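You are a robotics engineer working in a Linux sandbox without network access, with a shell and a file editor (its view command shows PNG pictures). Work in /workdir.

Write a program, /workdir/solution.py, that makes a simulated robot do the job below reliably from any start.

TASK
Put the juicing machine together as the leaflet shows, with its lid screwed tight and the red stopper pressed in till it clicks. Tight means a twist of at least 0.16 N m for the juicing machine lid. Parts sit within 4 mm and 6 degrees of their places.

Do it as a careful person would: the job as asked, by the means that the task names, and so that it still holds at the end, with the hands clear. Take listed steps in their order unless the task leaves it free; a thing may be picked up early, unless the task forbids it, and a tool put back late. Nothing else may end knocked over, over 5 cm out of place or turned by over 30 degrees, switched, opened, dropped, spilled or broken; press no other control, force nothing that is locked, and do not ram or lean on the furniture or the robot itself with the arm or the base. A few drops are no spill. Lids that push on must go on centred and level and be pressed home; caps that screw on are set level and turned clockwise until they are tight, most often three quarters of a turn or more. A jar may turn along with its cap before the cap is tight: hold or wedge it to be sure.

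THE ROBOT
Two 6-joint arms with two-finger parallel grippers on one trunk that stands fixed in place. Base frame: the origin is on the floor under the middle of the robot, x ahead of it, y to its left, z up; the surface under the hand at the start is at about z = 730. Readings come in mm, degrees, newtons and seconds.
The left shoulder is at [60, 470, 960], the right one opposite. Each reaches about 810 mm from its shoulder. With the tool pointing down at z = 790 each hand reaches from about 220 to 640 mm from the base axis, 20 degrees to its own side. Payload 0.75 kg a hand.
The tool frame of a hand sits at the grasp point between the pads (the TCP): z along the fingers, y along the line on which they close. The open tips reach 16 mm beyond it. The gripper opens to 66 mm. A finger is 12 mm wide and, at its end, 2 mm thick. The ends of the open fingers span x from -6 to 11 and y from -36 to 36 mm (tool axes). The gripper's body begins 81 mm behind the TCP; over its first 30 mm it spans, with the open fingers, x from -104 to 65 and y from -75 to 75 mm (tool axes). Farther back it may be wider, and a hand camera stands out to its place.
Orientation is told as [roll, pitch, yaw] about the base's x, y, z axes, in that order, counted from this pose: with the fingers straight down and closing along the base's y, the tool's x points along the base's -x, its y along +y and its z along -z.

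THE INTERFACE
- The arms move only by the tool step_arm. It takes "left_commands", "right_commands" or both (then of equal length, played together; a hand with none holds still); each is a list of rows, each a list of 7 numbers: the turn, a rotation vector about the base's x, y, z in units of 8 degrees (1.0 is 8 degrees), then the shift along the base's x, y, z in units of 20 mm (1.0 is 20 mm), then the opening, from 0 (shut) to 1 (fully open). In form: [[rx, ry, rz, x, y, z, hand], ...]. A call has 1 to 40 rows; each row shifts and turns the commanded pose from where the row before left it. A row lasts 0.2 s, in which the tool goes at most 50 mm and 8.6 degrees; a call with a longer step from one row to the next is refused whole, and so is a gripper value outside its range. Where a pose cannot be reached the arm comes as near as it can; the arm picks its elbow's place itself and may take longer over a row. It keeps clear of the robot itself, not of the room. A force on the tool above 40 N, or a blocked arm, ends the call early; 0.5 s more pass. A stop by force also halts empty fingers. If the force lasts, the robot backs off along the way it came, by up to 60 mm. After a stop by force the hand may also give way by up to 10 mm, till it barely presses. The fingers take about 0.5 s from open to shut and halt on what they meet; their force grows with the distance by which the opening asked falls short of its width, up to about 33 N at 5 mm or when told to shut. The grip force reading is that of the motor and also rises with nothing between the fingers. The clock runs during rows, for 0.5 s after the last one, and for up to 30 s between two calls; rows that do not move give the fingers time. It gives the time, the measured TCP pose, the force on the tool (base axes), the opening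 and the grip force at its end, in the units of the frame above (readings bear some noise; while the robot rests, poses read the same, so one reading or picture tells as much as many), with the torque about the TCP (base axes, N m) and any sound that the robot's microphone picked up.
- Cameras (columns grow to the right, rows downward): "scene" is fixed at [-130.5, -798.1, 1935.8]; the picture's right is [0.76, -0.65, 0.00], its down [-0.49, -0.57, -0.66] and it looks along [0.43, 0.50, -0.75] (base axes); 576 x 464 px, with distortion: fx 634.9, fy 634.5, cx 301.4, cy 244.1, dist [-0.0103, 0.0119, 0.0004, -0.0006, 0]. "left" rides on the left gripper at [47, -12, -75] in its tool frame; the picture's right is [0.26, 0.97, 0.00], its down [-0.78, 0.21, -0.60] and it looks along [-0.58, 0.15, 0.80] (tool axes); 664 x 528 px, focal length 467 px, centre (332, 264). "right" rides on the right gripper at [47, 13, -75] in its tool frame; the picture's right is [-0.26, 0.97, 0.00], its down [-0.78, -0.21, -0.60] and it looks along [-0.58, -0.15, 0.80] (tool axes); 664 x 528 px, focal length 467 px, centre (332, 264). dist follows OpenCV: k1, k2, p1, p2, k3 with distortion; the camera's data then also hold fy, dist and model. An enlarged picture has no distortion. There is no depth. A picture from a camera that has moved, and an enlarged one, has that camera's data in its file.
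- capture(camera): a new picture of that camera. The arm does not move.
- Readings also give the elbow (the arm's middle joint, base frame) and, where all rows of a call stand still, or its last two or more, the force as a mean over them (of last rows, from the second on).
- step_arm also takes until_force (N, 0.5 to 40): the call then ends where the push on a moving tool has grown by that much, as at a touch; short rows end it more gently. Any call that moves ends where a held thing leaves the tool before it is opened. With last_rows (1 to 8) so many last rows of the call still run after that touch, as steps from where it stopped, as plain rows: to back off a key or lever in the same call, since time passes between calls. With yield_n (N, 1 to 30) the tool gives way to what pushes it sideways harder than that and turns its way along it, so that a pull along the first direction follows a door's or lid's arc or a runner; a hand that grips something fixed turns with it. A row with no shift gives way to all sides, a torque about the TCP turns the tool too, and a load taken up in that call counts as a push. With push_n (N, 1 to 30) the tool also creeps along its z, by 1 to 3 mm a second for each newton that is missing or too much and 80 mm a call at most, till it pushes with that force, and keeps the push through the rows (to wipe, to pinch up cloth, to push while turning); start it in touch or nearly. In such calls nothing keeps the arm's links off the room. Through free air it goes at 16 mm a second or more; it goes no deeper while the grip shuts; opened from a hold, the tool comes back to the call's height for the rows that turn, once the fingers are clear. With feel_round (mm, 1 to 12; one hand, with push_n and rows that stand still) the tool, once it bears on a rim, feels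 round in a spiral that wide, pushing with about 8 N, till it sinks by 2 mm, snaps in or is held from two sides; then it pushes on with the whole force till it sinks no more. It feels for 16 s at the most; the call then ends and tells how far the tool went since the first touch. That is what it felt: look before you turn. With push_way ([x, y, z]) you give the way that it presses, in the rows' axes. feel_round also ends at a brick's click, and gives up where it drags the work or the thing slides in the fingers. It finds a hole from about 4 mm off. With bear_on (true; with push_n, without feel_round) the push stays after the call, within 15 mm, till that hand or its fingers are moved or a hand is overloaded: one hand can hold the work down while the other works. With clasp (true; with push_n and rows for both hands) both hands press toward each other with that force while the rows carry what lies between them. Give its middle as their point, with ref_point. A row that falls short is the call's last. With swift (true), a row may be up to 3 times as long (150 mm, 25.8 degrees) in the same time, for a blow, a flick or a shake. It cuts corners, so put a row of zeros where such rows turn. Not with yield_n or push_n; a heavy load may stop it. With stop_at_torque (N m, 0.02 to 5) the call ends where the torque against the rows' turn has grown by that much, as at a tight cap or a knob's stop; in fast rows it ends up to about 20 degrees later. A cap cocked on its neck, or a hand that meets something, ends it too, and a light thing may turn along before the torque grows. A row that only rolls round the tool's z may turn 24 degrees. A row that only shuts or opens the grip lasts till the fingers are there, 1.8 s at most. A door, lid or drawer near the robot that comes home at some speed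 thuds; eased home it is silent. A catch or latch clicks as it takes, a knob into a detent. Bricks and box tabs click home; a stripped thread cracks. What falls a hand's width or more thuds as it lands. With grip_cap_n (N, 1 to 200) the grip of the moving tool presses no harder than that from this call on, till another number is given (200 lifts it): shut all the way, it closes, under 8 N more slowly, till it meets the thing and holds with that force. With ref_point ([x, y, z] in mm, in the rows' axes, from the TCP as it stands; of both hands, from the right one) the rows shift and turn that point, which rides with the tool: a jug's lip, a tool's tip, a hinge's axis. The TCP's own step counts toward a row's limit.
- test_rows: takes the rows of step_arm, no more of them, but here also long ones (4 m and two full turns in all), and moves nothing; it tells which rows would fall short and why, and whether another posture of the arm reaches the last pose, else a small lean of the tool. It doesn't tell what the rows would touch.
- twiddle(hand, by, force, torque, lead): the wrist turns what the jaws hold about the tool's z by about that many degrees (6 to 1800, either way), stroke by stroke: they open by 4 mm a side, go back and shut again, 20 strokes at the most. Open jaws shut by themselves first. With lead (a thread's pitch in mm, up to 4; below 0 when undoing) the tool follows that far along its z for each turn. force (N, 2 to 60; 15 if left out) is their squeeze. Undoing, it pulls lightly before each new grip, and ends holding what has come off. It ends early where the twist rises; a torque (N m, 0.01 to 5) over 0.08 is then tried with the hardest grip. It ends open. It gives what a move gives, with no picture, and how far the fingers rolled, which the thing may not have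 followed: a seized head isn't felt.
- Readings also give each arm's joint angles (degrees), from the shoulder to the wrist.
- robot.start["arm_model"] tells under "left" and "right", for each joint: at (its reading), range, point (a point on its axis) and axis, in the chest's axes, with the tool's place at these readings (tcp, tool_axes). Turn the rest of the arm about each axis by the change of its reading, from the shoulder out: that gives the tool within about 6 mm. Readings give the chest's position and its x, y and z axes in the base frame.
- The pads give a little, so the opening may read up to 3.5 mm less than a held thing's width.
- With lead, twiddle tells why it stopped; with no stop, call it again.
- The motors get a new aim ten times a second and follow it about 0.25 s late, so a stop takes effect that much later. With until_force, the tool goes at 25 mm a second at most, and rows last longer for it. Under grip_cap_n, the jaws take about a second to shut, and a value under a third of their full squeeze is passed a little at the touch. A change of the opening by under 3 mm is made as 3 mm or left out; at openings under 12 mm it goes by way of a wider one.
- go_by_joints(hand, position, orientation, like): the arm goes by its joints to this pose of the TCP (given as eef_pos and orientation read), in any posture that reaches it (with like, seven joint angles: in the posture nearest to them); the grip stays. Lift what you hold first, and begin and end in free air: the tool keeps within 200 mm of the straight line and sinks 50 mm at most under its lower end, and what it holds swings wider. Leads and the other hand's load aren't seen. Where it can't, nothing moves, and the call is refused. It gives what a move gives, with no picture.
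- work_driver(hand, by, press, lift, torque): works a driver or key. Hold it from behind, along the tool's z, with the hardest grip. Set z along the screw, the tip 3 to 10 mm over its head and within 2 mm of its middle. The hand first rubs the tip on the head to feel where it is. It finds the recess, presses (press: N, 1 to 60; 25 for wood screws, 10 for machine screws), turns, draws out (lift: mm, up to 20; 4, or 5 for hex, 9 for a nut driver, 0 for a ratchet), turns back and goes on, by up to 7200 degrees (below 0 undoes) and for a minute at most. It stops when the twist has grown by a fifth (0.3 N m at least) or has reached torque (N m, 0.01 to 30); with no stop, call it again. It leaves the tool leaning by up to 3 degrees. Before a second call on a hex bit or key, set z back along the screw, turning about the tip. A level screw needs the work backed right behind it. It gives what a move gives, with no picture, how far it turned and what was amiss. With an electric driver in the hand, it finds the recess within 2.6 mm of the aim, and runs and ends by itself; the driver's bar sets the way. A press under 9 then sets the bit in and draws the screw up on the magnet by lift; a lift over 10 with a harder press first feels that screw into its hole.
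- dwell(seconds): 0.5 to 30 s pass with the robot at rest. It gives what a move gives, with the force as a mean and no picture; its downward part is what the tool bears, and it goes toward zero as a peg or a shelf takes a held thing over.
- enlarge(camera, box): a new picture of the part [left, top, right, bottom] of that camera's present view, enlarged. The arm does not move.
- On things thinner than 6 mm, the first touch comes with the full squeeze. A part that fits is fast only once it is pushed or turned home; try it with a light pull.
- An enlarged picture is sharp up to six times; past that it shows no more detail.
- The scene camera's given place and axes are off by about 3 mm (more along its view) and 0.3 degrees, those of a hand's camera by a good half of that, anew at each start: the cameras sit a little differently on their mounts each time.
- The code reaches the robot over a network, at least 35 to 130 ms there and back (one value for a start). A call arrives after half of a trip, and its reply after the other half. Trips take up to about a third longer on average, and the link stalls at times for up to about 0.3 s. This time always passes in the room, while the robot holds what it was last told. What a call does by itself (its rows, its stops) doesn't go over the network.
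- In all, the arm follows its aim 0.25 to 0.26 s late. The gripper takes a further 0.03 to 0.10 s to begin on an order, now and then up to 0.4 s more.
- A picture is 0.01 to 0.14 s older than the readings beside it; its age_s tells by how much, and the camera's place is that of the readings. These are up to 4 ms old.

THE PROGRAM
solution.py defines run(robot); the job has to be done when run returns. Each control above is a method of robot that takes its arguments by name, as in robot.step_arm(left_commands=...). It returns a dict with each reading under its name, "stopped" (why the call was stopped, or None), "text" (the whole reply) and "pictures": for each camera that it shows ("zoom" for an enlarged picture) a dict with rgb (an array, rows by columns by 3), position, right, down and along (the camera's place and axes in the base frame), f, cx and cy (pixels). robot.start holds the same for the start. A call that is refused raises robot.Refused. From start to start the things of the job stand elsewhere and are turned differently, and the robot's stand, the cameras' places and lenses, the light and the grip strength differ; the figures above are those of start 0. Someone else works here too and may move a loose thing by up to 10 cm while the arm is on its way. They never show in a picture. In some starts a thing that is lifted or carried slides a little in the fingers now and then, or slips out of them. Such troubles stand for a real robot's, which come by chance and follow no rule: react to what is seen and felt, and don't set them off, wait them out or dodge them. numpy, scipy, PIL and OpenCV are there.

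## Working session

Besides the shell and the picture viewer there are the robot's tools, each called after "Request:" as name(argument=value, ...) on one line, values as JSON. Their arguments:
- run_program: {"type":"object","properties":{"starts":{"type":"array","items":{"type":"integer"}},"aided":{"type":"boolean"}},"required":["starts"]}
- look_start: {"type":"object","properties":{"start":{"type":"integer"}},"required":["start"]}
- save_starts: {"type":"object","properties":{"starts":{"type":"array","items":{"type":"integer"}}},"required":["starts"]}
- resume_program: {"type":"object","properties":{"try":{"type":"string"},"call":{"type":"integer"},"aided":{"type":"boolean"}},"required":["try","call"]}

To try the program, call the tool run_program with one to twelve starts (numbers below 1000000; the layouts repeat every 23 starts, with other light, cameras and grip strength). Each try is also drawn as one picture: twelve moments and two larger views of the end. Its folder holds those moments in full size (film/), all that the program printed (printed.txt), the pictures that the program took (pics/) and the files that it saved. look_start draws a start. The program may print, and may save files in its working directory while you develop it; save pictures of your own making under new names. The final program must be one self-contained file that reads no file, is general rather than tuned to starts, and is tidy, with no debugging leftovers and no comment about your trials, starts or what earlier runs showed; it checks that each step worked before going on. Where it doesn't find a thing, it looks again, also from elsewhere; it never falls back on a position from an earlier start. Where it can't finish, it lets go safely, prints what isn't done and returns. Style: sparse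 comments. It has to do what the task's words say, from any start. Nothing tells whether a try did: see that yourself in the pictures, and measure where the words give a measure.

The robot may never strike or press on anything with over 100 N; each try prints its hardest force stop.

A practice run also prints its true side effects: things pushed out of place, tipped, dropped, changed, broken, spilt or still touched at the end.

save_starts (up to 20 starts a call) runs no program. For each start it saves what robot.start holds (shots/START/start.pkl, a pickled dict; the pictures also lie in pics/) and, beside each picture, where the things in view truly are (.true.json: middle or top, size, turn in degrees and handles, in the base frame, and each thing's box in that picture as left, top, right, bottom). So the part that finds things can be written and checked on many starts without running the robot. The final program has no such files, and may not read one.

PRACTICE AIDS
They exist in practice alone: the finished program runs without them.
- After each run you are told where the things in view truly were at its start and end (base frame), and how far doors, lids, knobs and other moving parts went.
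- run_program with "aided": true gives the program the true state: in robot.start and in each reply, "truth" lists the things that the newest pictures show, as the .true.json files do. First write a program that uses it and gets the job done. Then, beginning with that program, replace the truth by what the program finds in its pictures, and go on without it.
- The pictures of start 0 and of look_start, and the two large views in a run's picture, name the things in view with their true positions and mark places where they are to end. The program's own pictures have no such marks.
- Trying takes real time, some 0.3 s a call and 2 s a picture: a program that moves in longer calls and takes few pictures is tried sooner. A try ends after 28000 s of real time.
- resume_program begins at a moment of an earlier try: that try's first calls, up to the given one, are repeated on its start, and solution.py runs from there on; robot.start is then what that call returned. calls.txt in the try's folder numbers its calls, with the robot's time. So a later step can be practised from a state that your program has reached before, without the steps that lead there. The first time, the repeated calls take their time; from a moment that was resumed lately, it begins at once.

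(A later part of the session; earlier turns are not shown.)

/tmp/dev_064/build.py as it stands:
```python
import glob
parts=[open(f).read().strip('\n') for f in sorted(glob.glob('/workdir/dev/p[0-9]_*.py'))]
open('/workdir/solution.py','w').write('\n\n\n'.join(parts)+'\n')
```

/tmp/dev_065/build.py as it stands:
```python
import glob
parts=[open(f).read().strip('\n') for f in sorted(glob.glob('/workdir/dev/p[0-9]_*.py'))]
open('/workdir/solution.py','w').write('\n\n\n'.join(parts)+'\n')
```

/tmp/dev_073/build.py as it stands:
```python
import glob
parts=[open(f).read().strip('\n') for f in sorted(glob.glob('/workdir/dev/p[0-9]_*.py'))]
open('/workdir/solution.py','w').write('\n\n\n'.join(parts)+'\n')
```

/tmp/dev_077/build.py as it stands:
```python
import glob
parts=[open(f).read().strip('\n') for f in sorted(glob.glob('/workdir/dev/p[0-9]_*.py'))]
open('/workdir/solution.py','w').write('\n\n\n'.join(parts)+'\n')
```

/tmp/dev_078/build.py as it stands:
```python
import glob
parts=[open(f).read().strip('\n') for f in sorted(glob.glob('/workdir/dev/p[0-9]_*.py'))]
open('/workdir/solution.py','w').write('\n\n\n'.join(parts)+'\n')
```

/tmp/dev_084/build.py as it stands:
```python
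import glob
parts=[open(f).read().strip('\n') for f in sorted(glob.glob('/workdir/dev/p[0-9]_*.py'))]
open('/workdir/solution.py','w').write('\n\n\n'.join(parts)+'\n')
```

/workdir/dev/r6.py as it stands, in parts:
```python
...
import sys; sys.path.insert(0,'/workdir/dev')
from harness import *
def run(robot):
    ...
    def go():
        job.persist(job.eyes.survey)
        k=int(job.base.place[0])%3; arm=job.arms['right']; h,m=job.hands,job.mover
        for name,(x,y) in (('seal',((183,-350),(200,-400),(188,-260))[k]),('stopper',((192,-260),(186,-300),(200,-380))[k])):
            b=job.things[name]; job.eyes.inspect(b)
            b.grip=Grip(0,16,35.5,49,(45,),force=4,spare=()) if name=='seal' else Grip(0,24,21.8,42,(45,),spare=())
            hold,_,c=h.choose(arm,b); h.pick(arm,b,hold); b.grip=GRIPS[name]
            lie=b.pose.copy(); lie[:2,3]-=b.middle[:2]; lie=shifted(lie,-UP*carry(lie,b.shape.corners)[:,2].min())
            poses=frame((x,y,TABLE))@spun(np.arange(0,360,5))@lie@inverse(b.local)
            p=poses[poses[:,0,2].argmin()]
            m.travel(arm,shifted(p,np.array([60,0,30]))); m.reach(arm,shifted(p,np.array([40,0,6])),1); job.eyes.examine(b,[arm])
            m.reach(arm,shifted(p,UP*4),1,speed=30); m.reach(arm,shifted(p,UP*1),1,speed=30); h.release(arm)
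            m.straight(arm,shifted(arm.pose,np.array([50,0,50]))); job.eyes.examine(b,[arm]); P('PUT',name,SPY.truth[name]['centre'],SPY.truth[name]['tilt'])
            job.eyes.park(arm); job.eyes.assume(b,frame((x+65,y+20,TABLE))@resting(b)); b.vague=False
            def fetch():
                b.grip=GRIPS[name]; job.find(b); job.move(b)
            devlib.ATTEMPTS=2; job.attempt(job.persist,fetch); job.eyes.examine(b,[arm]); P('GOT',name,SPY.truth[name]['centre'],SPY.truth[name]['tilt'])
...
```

Request:
run_program(starts=[216,230,225,201], aided=true)

```text
start 216: the program ran to its end; ended at 80 s after 51 calls; force stops 0; side effects: none; picture: runs/091_start216/film.png
truly, at the start (base frame, mm): juicing machine base middle [460.0, -40.0, 823.0], turned -88.0 degrees; pulp cup middle [478.0, -476.0, 782.0], turned -92.0 degrees; juice beaker middle [483.0, -277.0, 782.0], turned -92.0 degrees; froth sieve middle [396.0, -374.0, 750.0], turned -92.0 degrees; juicing bowl middle [558.0, 369.0, 777.0], turned -88.0 degrees; shaft seal middle [270.0, -305.0, 740.0], turned -28.0 degrees; wiper cage middle [608.0, -305.0, 766.0], turned -92.0 degrees; strainer basket middle [617.0, -498.0, 772.0], turned 20.0 degrees; juicing auger middle [468.0, 210.0, 775.0], turned -88.0 degrees; feed hopper middle [593.0, 214.0, 757.0], turned -88.0 degrees; food pusher middle [364.0, 226.0, 780.0], turned -88.0 degrees; juicing machine lid middle [392.0, 370.0, 775.0], turned -88.0 degrees; spout stopper middle [479.0, -348.0, 746.0], turned -13.0 degrees; juicing machine fittings tray middle [506.0, -377.0, 734.0], turned -92.0 degrees
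truly, at the end (base frame, mm): juicing machine base middle [460.0, -40.0, 823.0], turned -88.0 degrees; pulp cup middle [478.0, -476.0, 782.0], turned -92.0 degrees; juice beaker middle [483.0, -276.0, 782.0], turned -92.0 degrees; froth sieve middle [404.0, -376.0, 750.0], turned -107.0 degrees; juicing bowl middle [558.0, 369.0, 777.0], turned -88.0 degrees; shaft seal middle [202.0, -398.0, 740.0], turned -118.0 degrees; wiper cage middle [608.0, -305.0, 766.0], turned -92.0 degrees; strainer basket middle [617.0, -498.0, 772.0], turned 20.0 degrees; juicing auger middle [468.0, 210.0, 775.0], turned -88.0 degrees; feed hopper middle [593.0, 214.0, 757.0], turned -88.0 degrees; food pusher middle [364.0, 226.0, 780.0], turned -88.0 degrees; juicing machine lid middle [392.0, 370.0, 775.0], turned -88.0 degrees; spout stopper middle [478.0, -350.0, 746.0], turned -102.0 degrees; juicing machine fittings tray middle [506.0, -377.0, 734.0], turned -92.0 degrees; juicing machine parts tray middle [487.0, 301.0, 734.0], turned -88.0 degrees
AttributeError 'NoneType' object has no attribute 'truth'

start 230: the program ran to its end; ended at 55 s after 31 calls; force stops 0; side effects: slow beaker is still touched; picture: runs/091_start230/film.png
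truly, at the start (base frame, mm): juicing machine base middle [484.0, -5.0, 823.0], turned -84.0 degrees; pulp cup middle [399.0, -449.0, 782.0], turned 63.0 degrees; juice beaker middle [476.0, -228.0, 782.0], turned -90.0 degrees; froth sieve middle [392.0, -329.0, 750.0], turned -90.0 degrees; juicing bowl middle [564.0, 390.0, 777.0], turned -87.0 degrees; shaft seal middle [484.0, -332.0, 744.0], turned -49.0 degrees; wiper cage middle [601.0, -253.0, 766.0], turned -90.0 degrees; strainer basket middle [602.0, -403.0, 772.0], turned -90.0 degrees; juicing auger middle [477.0, 229.0, 775.0], turned -87.0 degrees; feed hopper middle [602.0, 236.0, 757.0], turned -87.0 degrees; food pusher middle [359.0, 240.0, 780.0], turned 98.0 degrees; juicing machine lid middle [398.0, 388.0, 775.0], turned -87.0 degrees; spout stopper middle [255.0, -331.0, 741.0], turned -58.0 degrees; juicing machine fittings tray middle [502.0, -328.0, 734.0], turned -90.0 degrees; juicing machine parts tray middle [494.0, 320.0, 734.0], turned -87.0 degrees
truly, at the end (base frame, mm): juicing machine base middle [484.0, -5.0, 823.0], turned -84.0 degrees; pulp cup middle [433.0, -421.0, 782.0], turned 65.0 degrees; juice beaker middle [479.0, -228.0, 783.0], turned -88.0 degrees; froth sieve middle [392.0, -328.0, 750.0], turned -90.0 degrees; juicing bowl middle [564.0, 390.0, 777.0], turned -87.0 degrees; shaft seal middle [484.0, -332.0, 744.0], turned -49.0 degrees; wiper cage middle [602.0, -253.0, 766.0], turned -90.0 degrees; strainer basket middle [602.0, -403.0, 772.0], turned -90.0 degrees; juicing auger middle [477.0, 229.0, 775.0], turned -87.0 degrees; feed hopper middle [602.0, 236.0, 757.0], turned -87.0 degrees; food pusher middle [359.0, 240.0, 780.0], turned 98.0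 degrees; juicing machine lid middle [398.0, 388.0, 775.0], turned -87.0 degrees; spout stopper middle [255.0, -331.0, 741.0], turned -58.0 degrees; juicing machine fittings tray middle [502.0, -328.0, 734.0], turned -90.0 degrees; juicing machine parts tray middle [494.0, 320.0, 734.0], turned -87.0 degrees
Failure the right hand meets something

start 225: the program ran to its end; ended at 80 s after 54 calls; force stops 0; side effects: none; picture: runs/091_start225/film.png
truly, at the start (base frame, mm): juicing machine base middle [534.0, 56.0, 823.0], turned -89.0 degrees; pulp cup middle [541.0, -413.0, 782.0], turned -88.0 degrees; juice beaker middle [535.0, -213.0, 782.0], turned -88.0 degrees; froth sieve middle [453.0, -316.0, 750.0], turned -88.0 degrees; juicing bowl middle [608.0, 465.0, 777.0], turned -89.0 degrees; shaft seal middle [290.0, -153.0, 740.0], turned -43.0 degrees; wiper cage middle [661.0, -235.0, 766.0], turned -88.0 degrees; strainer basket middle [665.0, -385.0, 772.0], turned -88.0 degrees; juicing auger middle [514.0, 309.0, 775.0], turned -89.0 degrees; feed hopper middle [639.0, 310.0, 757.0], turned -89.0 degrees; food pusher middle [416.0, 349.0, 780.0], turned -161.0 degrees; juicing machine lid middle [442.0, 471.0, 775.0], turned -89.0 degrees; spout stopper middle [449.0, -392.0, 746.0], turned -129.0 degrees
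truly, at the end (base frame, mm): juicing machine base middle [534.0, 56.0, 823.0], turned -89.0 degrees; pulp cup middle [541.0, -413.0, 782.0], turned -88.0 degrees; juice beaker middle [535.0, -213.0, 782.0], turned -88.0 degrees; froth sieve middle [453.0, -316.0, 750.0], turned -88.0 degrees; juicing bowl middle [608.0, 465.0, 777.0], turned -89.0 degrees; shaft seal middle [181.0, -348.0, 740.0], turned -44.0 degrees; wiper cage middle [661.0, -235.0, 766.0], turned -88.0 degrees; strainer basket middle [665.0, -385.0, 772.0], turned -88.0 degrees; juicing auger middle [514.0, 309.0, 775.0], turned -89.0 degrees; feed hopper middle [639.0, 310.0, 757.0], turned -89.0 degrees; food pusher middle [416.0, 349.0, 780.0], turned -161.0 degrees; juicing machine lid middle [442.0, 471.0, 775.0], turned -89.0 degrees; spout stopper middle [449.0, -392.0, 746.0], turned -129.0 degrees; juicing machine fittings tray middle [563.0, -313.0, 734.0], turned -88.0 degrees
AttributeError 'NoneType' object has no attribute 'truth'

start 201: the program ran to its end; ended at 85 s after 52 calls; force stops 0; side effects: none; picture: runs/091_start201/film.png
truly, at the start (base frame, mm): juicing machine base middle [494.0, -60.0, 823.0], turned -93.0 degrees; pulp cup middle [453.0, -485.0, 782.0], turned -110.0 degrees; juice beaker middle [470.0, -265.0, 782.0], turned -90.0 degrees; froth sieve middle [385.0, -365.0, 750.0], turned -90.0 degrees; juicing bowl middle [569.0, 330.0, 777.0], turned -90.0 degrees; shaft seal middle [370.0, -255.0, 744.0], turned -90.0 degrees; wiper cage middle [595.0, -290.0, 766.0], turned -90.0 degrees; strainer basket middle [595.0, -440.0, 772.0], turned -90.0 degrees; juicing auger middle [473.0, 175.0, 775.0], turned -90.0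 degrees; feed hopper middle [598.0, 175.0, 757.0], turned -90.0 degrees; food pusher middle [346.0, 198.0, 780.0], turned 91.0 degrees; juicing machine lid middle [403.0, 338.0, 775.0], turned -90.0 degrees; spout stopper middle [313.0, -252.0, 744.0], turned 176.0 degrees; juicing machine fittings tray middle [495.0, -365.0, 734.0], turned -90.0 degrees; juicing machine parts tray middle [495.0, 265.0, 734.0], turned -90.0 degrees
truly, at the end (base frame, mm): juicing machine base middle [494.0, -60.0, 823.0], turned -93.0 degrees; pulp cup middle [453.0, -485.0, 782.0], turned -110.0 degrees; juice beaker middle [470.0, -265.0, 782.0], turned -90.0 degrees; froth sieve middle [385.0, -365.0, 750.0], turned -90.0 degrees; juicing bowl middle [569.0, 330.0, 777.0], turned -90.0 degrees; shaft seal middle [187.0, -259.0, 740.0], turned 104.0 degrees; wiper cage middle [595.0, -290.0, 766.0], turned -90.0 degrees; strainer basket middle [595.0, -440.0, 772.0], turned -90.0 degrees; juicing auger middle [473.0, 175.0, 775.0], turned -90.0 degrees; feed hopper middle [598.0, 175.0, 757.0], turned -90.0 degrees; food pusher middle [346.0, 198.0, 780.0], turned 91.0 degrees; juicing machine lid middle [403.0, 338.0, 775.0], turned -90.0 degrees; spout stopper middle [313.0, -252.0, 744.0], turned 177.0 degrees; juicing machine fittings tray middle [495.0, -365.0, 734.0], turned -90.0 degrees; juicing machine parts tray middle [495.0, 265.0, 734.0], turned -90.0 degrees
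AttributeError 'NoneType' object has no attribute 'truth'
```

```bash
cd /workdir && python3 dev/build.py; for d in $(ls -d runs/* | tail -4); do echo $d; grep -E "PUT|GOT|EXC|SAY|SPOT|MOVE|jaws 0|!!" $d/log.txt | cut -c1-150 | head -16; done
```

```text
runs/091_start201
  57 #34    jaws 0 -> 35.0 3.6
  85 #52 EXC AttributeError 'NoneType' object has no attribute 'truth' go:18
runs/091_start216
  58 #35    jaws 0 -> 36.2 3.6
  79 #51 EXC AttributeError 'NoneType' object has no attribute 'truth' go:18
runs/091_start225
  58 #35    jaws 0 -> 34.5 3.0
  80 #54 EXC AttributeError 'NoneType' object has no attribute 'truth' go:18
runs/091_start230
  55 #31 EXC Failure the right hand meets something reach:227 < approach:329 < pick:336 < go:12
```

```bash
cd /workdir && sed -i 's/SPY\.truth/harness.SPY.truth/g; s/^from harness import \*/from harness import *\nimport harness/; s/hold,_,c=h.choose(arm,b); h.pick/hold,_,c=h.choose(arm,b)\n            if not np.isfinite(c): P("EXC no test grip",name); continue\n            h.pick/' dev/r6.py && cp dev/r6.py solution.py && python3 -m py_compile solution.py
```

```text
(no output)
```

Request:
run_program(starts=[216,225,201], aided=true)

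```text
start 216: the program ran to its end; ended at 138 s after 89 calls; force stops 0; side effects: none; picture: runs/092_start216/film.png
truly, at the start (base frame, mm): juicing machine base middle [460.0, -40.0, 823.0], turned -88.0 degrees; pulp cup middle [478.0, -476.0, 782.0], turned -92.0 degrees; juice beaker middle [483.0, -277.0, 782.0], turned -92.0 degrees; froth sieve middle [396.0, -374.0, 750.0], turned -92.0 degrees; juicing bowl middle [558.0, 369.0, 777.0], turned -88.0 degrees; shaft seal middle [270.0, -305.0, 740.0], turned -28.0 degrees; wiper cage middle [608.0, -305.0, 766.0], turned -92.0 degrees; strainer basket middle [617.0, -498.0, 772.0], turned 20.0 degrees; juicing auger middle [468.0, 210.0, 775.0], turned -88.0 degrees; feed hopper middle [593.0, 214.0, 757.0], turned -88.0 degrees; food pusher middle [364.0, 226.0, 780.0], turned -88.0 degrees; juicing machine lid middle [392.0, 370.0, 775.0], turned -88.0 degrees; spout stopper middle [479.0, -348.0, 746.0], turned -13.0 degrees; juicing machine fittings tray middle [506.0, -377.0, 734.0], turned -92.0 degrees
truly, at the end (base frame, mm): juicing machine base middle [460.0, -40.0, 823.0], turned -88.0 degrees; pulp cup middle [478.0, -476.0, 782.0], turned -92.0 degrees; juice beaker middle [483.0, -276.0, 782.0], turned -92.0 degrees; froth sieve middle [417.0, -373.0, 750.0], turned -108.0 degrees; juicing bowl middle [558.0, 369.0, 777.0], turned -88.0 degrees; shaft seal middle [270.0, -285.0, 740.0], turned -17.0 degrees; wiper cage middle [608.0, -305.0, 766.0], turned -92.0 degrees; strainer basket middle [617.0, -498.0, 772.0], turned 20.0 degrees; juicing auger middle [468.0, 210.0, 775.0], turned -88.0 degrees; feed hopper middle [593.0, 214.0, 757.0],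 turned -88.0 degrees; food pusher middle [364.0, 226.0, 780.0], turned -88.0 degrees; juicing machine lid middle [392.0, 370.0, 775.0], turned -88.0 degrees; spout stopper middle [478.0, -350.0, 746.0], turned -102.0 degrees; juicing machine fittings tray middle [506.0, -377.0, 734.0], turned -92.0 degrees; juicing machine parts tray middle [487.0, 301.0, 734.0], turned -88.0 degrees

start 225: the program ran to its end; ended at 136 s after 93 calls; force stops 0; side effects: none; picture: runs/092_start225/film.png
truly, at the start (base frame, mm): juicing machine base middle [534.0, 56.0, 823.0], turned -89.0 degrees; pulp cup middle [541.0, -413.0, 782.0], turned -88.0 degrees; juice beaker middle [535.0, -213.0, 782.0], turned -88.0 degrees; froth sieve middle [453.0, -316.0, 750.0], turned -88.0 degrees; juicing bowl middle [608.0, 465.0, 777.0], turned -89.0 degrees; shaft seal middle [290.0, -153.0, 740.0], turned -43.0 degrees; wiper cage middle [661.0, -235.0, 766.0], turned -88.0 degrees; strainer basket middle [665.0, -385.0, 772.0], turned -88.0 degrees; juicing auger middle [514.0, 309.0, 775.0], turned -89.0 degrees; feed hopper middle [639.0, 310.0, 757.0], turned -89.0 degrees; food pusher middle [416.0, 349.0, 780.0], turned -161.0 degrees; juicing machine lid middle [442.0, 471.0, 775.0], turned -89.0 degrees; spout stopper middle [449.0, -392.0, 746.0], turned -129.0 degrees
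truly, at the end (base frame, mm): juicing machine base middle [534.0, 56.0, 823.0], turned -89.0 degrees; pulp cup middle [541.0, -413.0, 782.0], turned -88.0 degrees; juice beaker middle [535.0, -213.0, 782.0], turned -88.0 degrees; froth sieve middle [453.0, -316.0, 750.0], turned -88.0 degrees; juicing bowl middle [608.0, 465.0, 777.0], turned -89.0 degrees; wiper cage middle [661.0, -235.0, 766.0], turned -88.0 degrees; strainer basket middle [665.0, -385.0, 772.0], turned -88.0 degrees; juicing auger middle [514.0, 309.0, 775.0], turned -89.0 degrees; feed hopper middle [639.0, 310.0, 757.0], turned -89.0 degrees; food pusher middle [416.0, 349.0, 780.0], turned -161.0 degrees; juicing machine lid middle [442.0, 471.0, 775.0], turned -89.0 degrees; spout stopper middle [449.0, -392.0, 746.0], turned -129.0 degrees; juicing machine fittings tray middle [563.0, -313.0, 734.0], turned -88.0 degrees; juicing machine parts tray middle [535.0, 399.0, 734.0], turned -89.0 degrees

start 201: the program ran to its end; ended at 145 s after 95 calls; force stops 0; side effects: none; picture: runs/092_start201/film.png
truly, at the start (base frame, mm): juicing machine base middle [494.0, -60.0, 823.0], turned -93.0 degrees; pulp cup middle [453.0, -485.0, 782.0], turned -110.0 degrees; juice beaker middle [470.0, -265.0, 782.0], turned -90.0 degrees; froth sieve middle [385.0, -365.0, 750.0], turned -90.0 degrees; juicing bowl middle [569.0, 330.0, 777.0], turned -90.0 degrees; shaft seal middle [370.0, -255.0, 744.0], turned -90.0 degrees; wiper cage middle [595.0, -290.0, 766.0], turned -90.0 degrees; strainer basket middle [595.0, -440.0, 772.0], turned -90.0 degrees; juicing auger middle [473.0, 175.0, 775.0], turned -90.0 degrees; feed hopper middle [598.0, 175.0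, 757.0], turned -90.0 degrees; food pusher middle [346.0, 198.0, 780.0], turned 91.0 degrees; juicing machine lid middle [403.0, 338.0, 775.0], turned -90.0 degrees; spout stopper middle [313.0, -252.0, 744.0], turned 176.0 degrees; juicing machine fittings tray middle [495.0, -365.0, 734.0], turned -90.0 degrees; juicing machine parts tray middle [495.0, 265.0, 734.0], turned -90.0 degrees
truly, at the end (base frame, mm): juicing machine base middle [494.0, -60.0, 823.0], turned -93.0 degrees; pulp cup middle [453.0, -485.0, 782.0], turned -110.0 degrees; juice beaker middle [470.0, -265.0, 782.0], turned -90.0 degrees; froth sieve middle [385.0, -365.0, 750.0], turned -90.0 degrees; juicing bowl middle [569.0, 330.0, 777.0], turned -90.0 degrees; shaft seal middle [270.0, -160.0, 740.0], turned 101.0 degrees; wiper cage middle [595.0, -290.0, 766.0], turned -90.0 degrees; strainer basket middle [595.0, -440.0, 772.0], turned -90.0 degrees; juicing auger middle [473.0, 175.0, 775.0], turned -90.0 degrees; feed hopper middle [598.0, 175.0, 757.0], turned -90.0 degrees; food pusher middle [346.0, 198.0, 780.0], turned 91.0 degrees; juicing machine lid middle [403.0, 338.0, 775.0], turned -90.0 degrees; spout stopper middle [313.0, -252.0, 744.0], turned 176.0 degrees; juicing machine fittings tray middle [495.0, -365.0, 734.0], turned -90.0 degrees; juicing machine parts tray middle [495.0, 265.0, 734.0], turned -90.0 degrees
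```

```bash
cd /workdir && python3 dev/build.py; for d in $(ls -d runs/* | tail -3); do echo $d; grep -E "PUT|GOT|EXC|SAY|SPOT|MOVE|jaws 0|!!" $d/log.txt | cut -c1-150 | head -16; done
```

```text
runs/092_start201
  56 #34    jaws 0 -> 35.0 3.7
  86 #54 PUT seal [187.0, -260.0, 740.0] 0
 107 #64   SPOT seal 0.55 ev 0.41/1.00 [ 187. -262.  739.] tilt 0 miss 2 true tilt 0 
 107 #64  MOVE seal
 120 #74    jaws 0 -> 35.1 3.3
 138 #92 GOT seal [270.0, -160.0, 740.0] 0
 145 #95 EXC no test grip stopper
runs/092_start216
  60 #35    jaws 0 -> 36.2 3.7
  82 #52 PUT seal [200.0, -399.0, 740.0] 0
  96 #59   SPOT seal 0.65 ev 0.54/1.00 [ 199. -401.  739.] tilt 0 miss 2 true tilt 0 
  96 #59  MOVE seal
 112 #69    jaws 0 -> 35.2 3.1
 132 #86 GOT seal [270.0, -285.0, 740.0] 0
 138 #89 EXC no test grip stopper
runs/092_start225
  58 #34    jaws 0 -> 34.3 4.2
  82 #53 PUT seal [188.0, -259.0, 740.0] 0
  98 #63   SPOT seal 0.61 ev 0.43/1.00 [ 187. -261.  739.] tilt 0 miss 3 true tilt 0 
  98 #63  MOVE seal
 111 #73    jaws 0 -> 34.8 3.7
 128 #90 GOT seal [318.0, -344.0, 740.0] 0
 136 #93 EXC no test grip stopper
```

```bash
cd /workdir && grep -E "choose|PICK|SET_ASIDE|RELEASE|look right|held|PUT|GOT" runs/092_start216/log.txt | sed -n 5,60p | cut -c1-150; ls runs/092_start216/film; python3 - <<'E'
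import cv2,glob,numpy as np
fs=sorted(glob.glob('/workdir/runs/092_start216/film/*.png'))
print([f.split('/')[-1] for f in fs], cv2.imread(fs[0]).shape)
E
```

```text
  34 #23     look right base:52 right:60
  46 #25     look right base:53 right:52 cage?25 beake:71 sieve:72 seal:81 stopp:63
  46 #25  choose seal cost 0.9 z at pick [-0.    0.71 -0.71]
  46 #25  PICK right seal
  52 #27     look right right:0 seal:77
  56 #32     look right seal:74 right:56
  62 #37     look right right:58 seal:69
  62 #38   held seal 0.69 in base [-233.1 -262.4] z 29.4 F [ 1.3  0.6 -4.3] | true in base [-235.6 -258.2] z [31. 50.] tilt 0 yaw 61
  71 #42     look right seal:64
  71 #43   held seal 0.65 in base [-265.3 -356.3] z 5.3 F [ 1.  -0.3  1.6] | true in base [-270.  -353.1] z [ 6. 26.] tilt 1 yaw 151
  77 #47  RELEASE right
  82 #51     look right sieve:0 seal:82 right:60
  82 #52 PUT seal [200.0, -399.0, 740.0] 0
  90 #56     look right base:56 beake:89 sieve:5 stopp:10 right:67 cup:63 seal?0
  96 #58     look right sieve:0 right:91 seal:76
  96 #59     look right sieve:0 right:91 seal:75
  96 #59  choose seal cost inf z at pick [ 0.   -0.26  0.97]
  96 #59  choose seal cost 10.4 z at pick [-0.42 -0.11 -0.9 ]
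  99 #60  PICK right seal
 104 #62     look right right:54 seal:87
 108 #66     look right seal:82
 114 #71     look right seal:73
 114 #72   held seal 0.73 in base [-306.9 -353.3] z 29.1 F [ 1.  0. -4.] | true in base [-310.8 -348.7] z [31. 50.] tilt 0 yaw 149
 114 #72  SET_ASIDE right
 120 #74     look right right:52 seal:74
 120 #75   held seal 0.74 in base [-233.2 -242.9] z 27.2 F [-0.7  0.1  2. ] | true in base [-236.  -239.2] z [28. 48.] tilt 1 yaw 70
 129 #82  RELEASE right
 132 #85     look right right:54 seal:84
 132 #86 GOT seal [270.0, -285.0, 740.0] 0
 138 #89     look right beake:76 cup:73 sieve:10 right:50 strai:73 cage:55 stopp?0
 138 #89  choose stopper cost inf z at pick [ 0.68 -0.16  0.72]
00_0s.png
01_11s.png
02_16s.png
03_31s.png
04_52s.png
05_68s.png
06_74s.png
07_86s.png
08_105s.png
09_120s.png
10_127s.png
11_138s.png
['00_0s.png', '01_11s.png', '02_16s.png', '03_31s.png', '04_52s.png', '05_68s.png', '06_74s.png', '07_86s.png', '08_105s.png', '09_120s.png', '10_127s.png', '11_138s.png'] (400, 640, 3)
```

View /workdir/runs/092_start216/film.png

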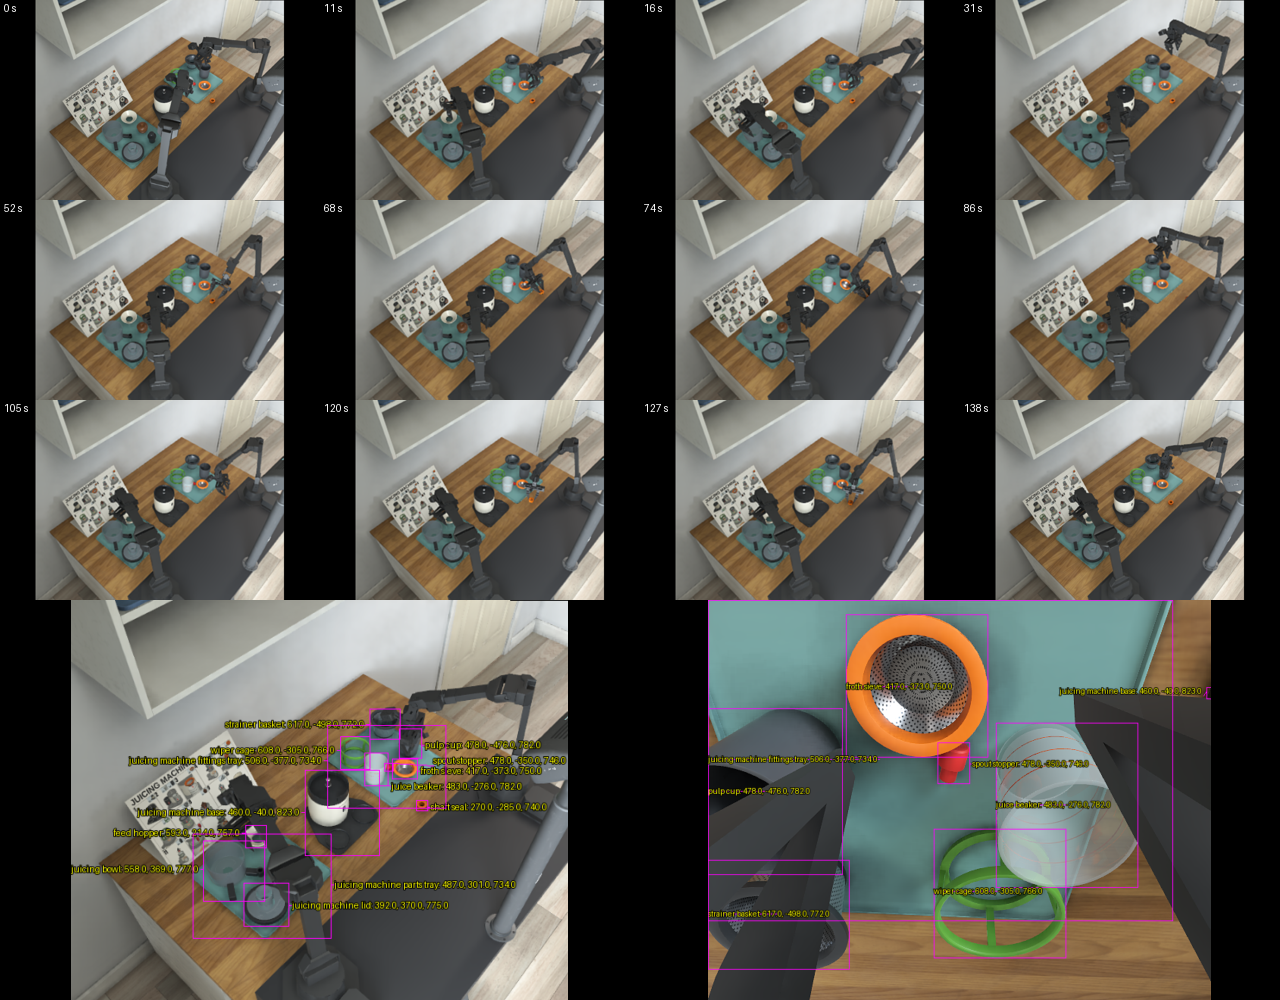

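```bash
cd /workdir && python3 dev/build.py && cp solution.py /tmp/solution_093.py && rm -rf /tmp/dev_093 && cp -r dev /tmp/dev_093 && awk 'length>120' solution.py; diff /tmp/solution_084.py solution.py
```

```text
356,357c356,357
< STAND_FRONT, STAND_TOP = 177.0, 837.0
< STAND = Shape([Hull(box((-150, STAND_FRONT), (-520, 520), (TABLE, STAND_TOP)), -2.0)])
---
> STAND_FRONT, STAND_BOTTOM, STAND_TOP = 177.0, 770.0, 837.0
> STAND = Shape([Hull(box((-150, STAND_FRONT), (-520, 520), (STAND_BOTTOM, STAND_TOP)), -2.0)])
866c866
<         stand = beyond(x - STAND_FRONT, z - STAND_TOP)
---
>         stand = beyond(x - STAND_FRONT, np.maximum(z - STAND_TOP, STAND_BOTTOM - z))
1193a1194,1202
> def low(body):
>     """Whether the part fits under the robot's stand, which overhangs the table."""
>     return body.shape.height < STAND_BOTTOM - TABLE - 5
> 
> 
> def by_stand(point):
>     return point[0] < STAND_FRONT + 30
> 
> 
1220c1229
<         spots = spots[((behind[:, 0] < -10) | (behind[:, 1] < 0)) & (spots[:, 0] > STAND_FRONT)]
---
>         spots = spots[((behind[:, 0] < -10) | (behind[:, 1] < 0)) & (spots[:, 0] > STAND_FRONT - 27 * low(body))]
1285c1294
<          "seal": Grip(0, 16, 38, 49, (0, 8, 16, 26), force=4, spare=(45, 60, 75, 90, 105, 120, 135, 165)),
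---
>          "seal": Grip(0, 16, 35.5, 49, (0, 8, 16, 26), force=4, spare=(45, 60, 75, 90, 105, 120, 135, 165)),
1336a1346
>         heading, dips = (180, (38, 28, 48)) if by_stand(target) else (bearing(target - arm.shoulder), dips)
1338c1348
<         poses = np.array([viewpoint(arm, target, bearing(target - arm.shoulder) + swing, dip, 170 + 2.2 * size + far)
---
>         poses = np.array([viewpoint(arm, target, heading + swing, dip, 170 + 2.2 * size + far)
1489a1500,1501
>         if low(body):
>             patches = np.r_[patches, [(STAND_FRONT, y, TABLE) for y in (-440, -220, 220, 440)]]
1517c1529,1532
<         back = axes @ about("z", bearing(hold[:3, 3])) @ body.grip.back if body.grip.radius else UP
---
>         if body.grip.radius:
>             back = axes @ about("z", bearing(hold[:3, 3])) @ body.grip.back
>         else:
>             back = -axes @ hold[:3, 2] if by_stand(body.middle) else UP
1574c1589,1592
<         arm.load, start, taken, stood = body, arm.pose, body.local, tilt_of(body.pose) < 5
---
>         arm.load, under = body, STAND_FRONT - carry(body.pose, body.shape.corners)[:, 0].min()
>         if under > 0:
>             mover.check(arm, mover.straight(arm, shifted(arm.pose, np.array([under + 25, 0, 5])), 30))
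>         start, taken, stood = arm.pose, body.local, tilt_of(body.pose) < 5
```

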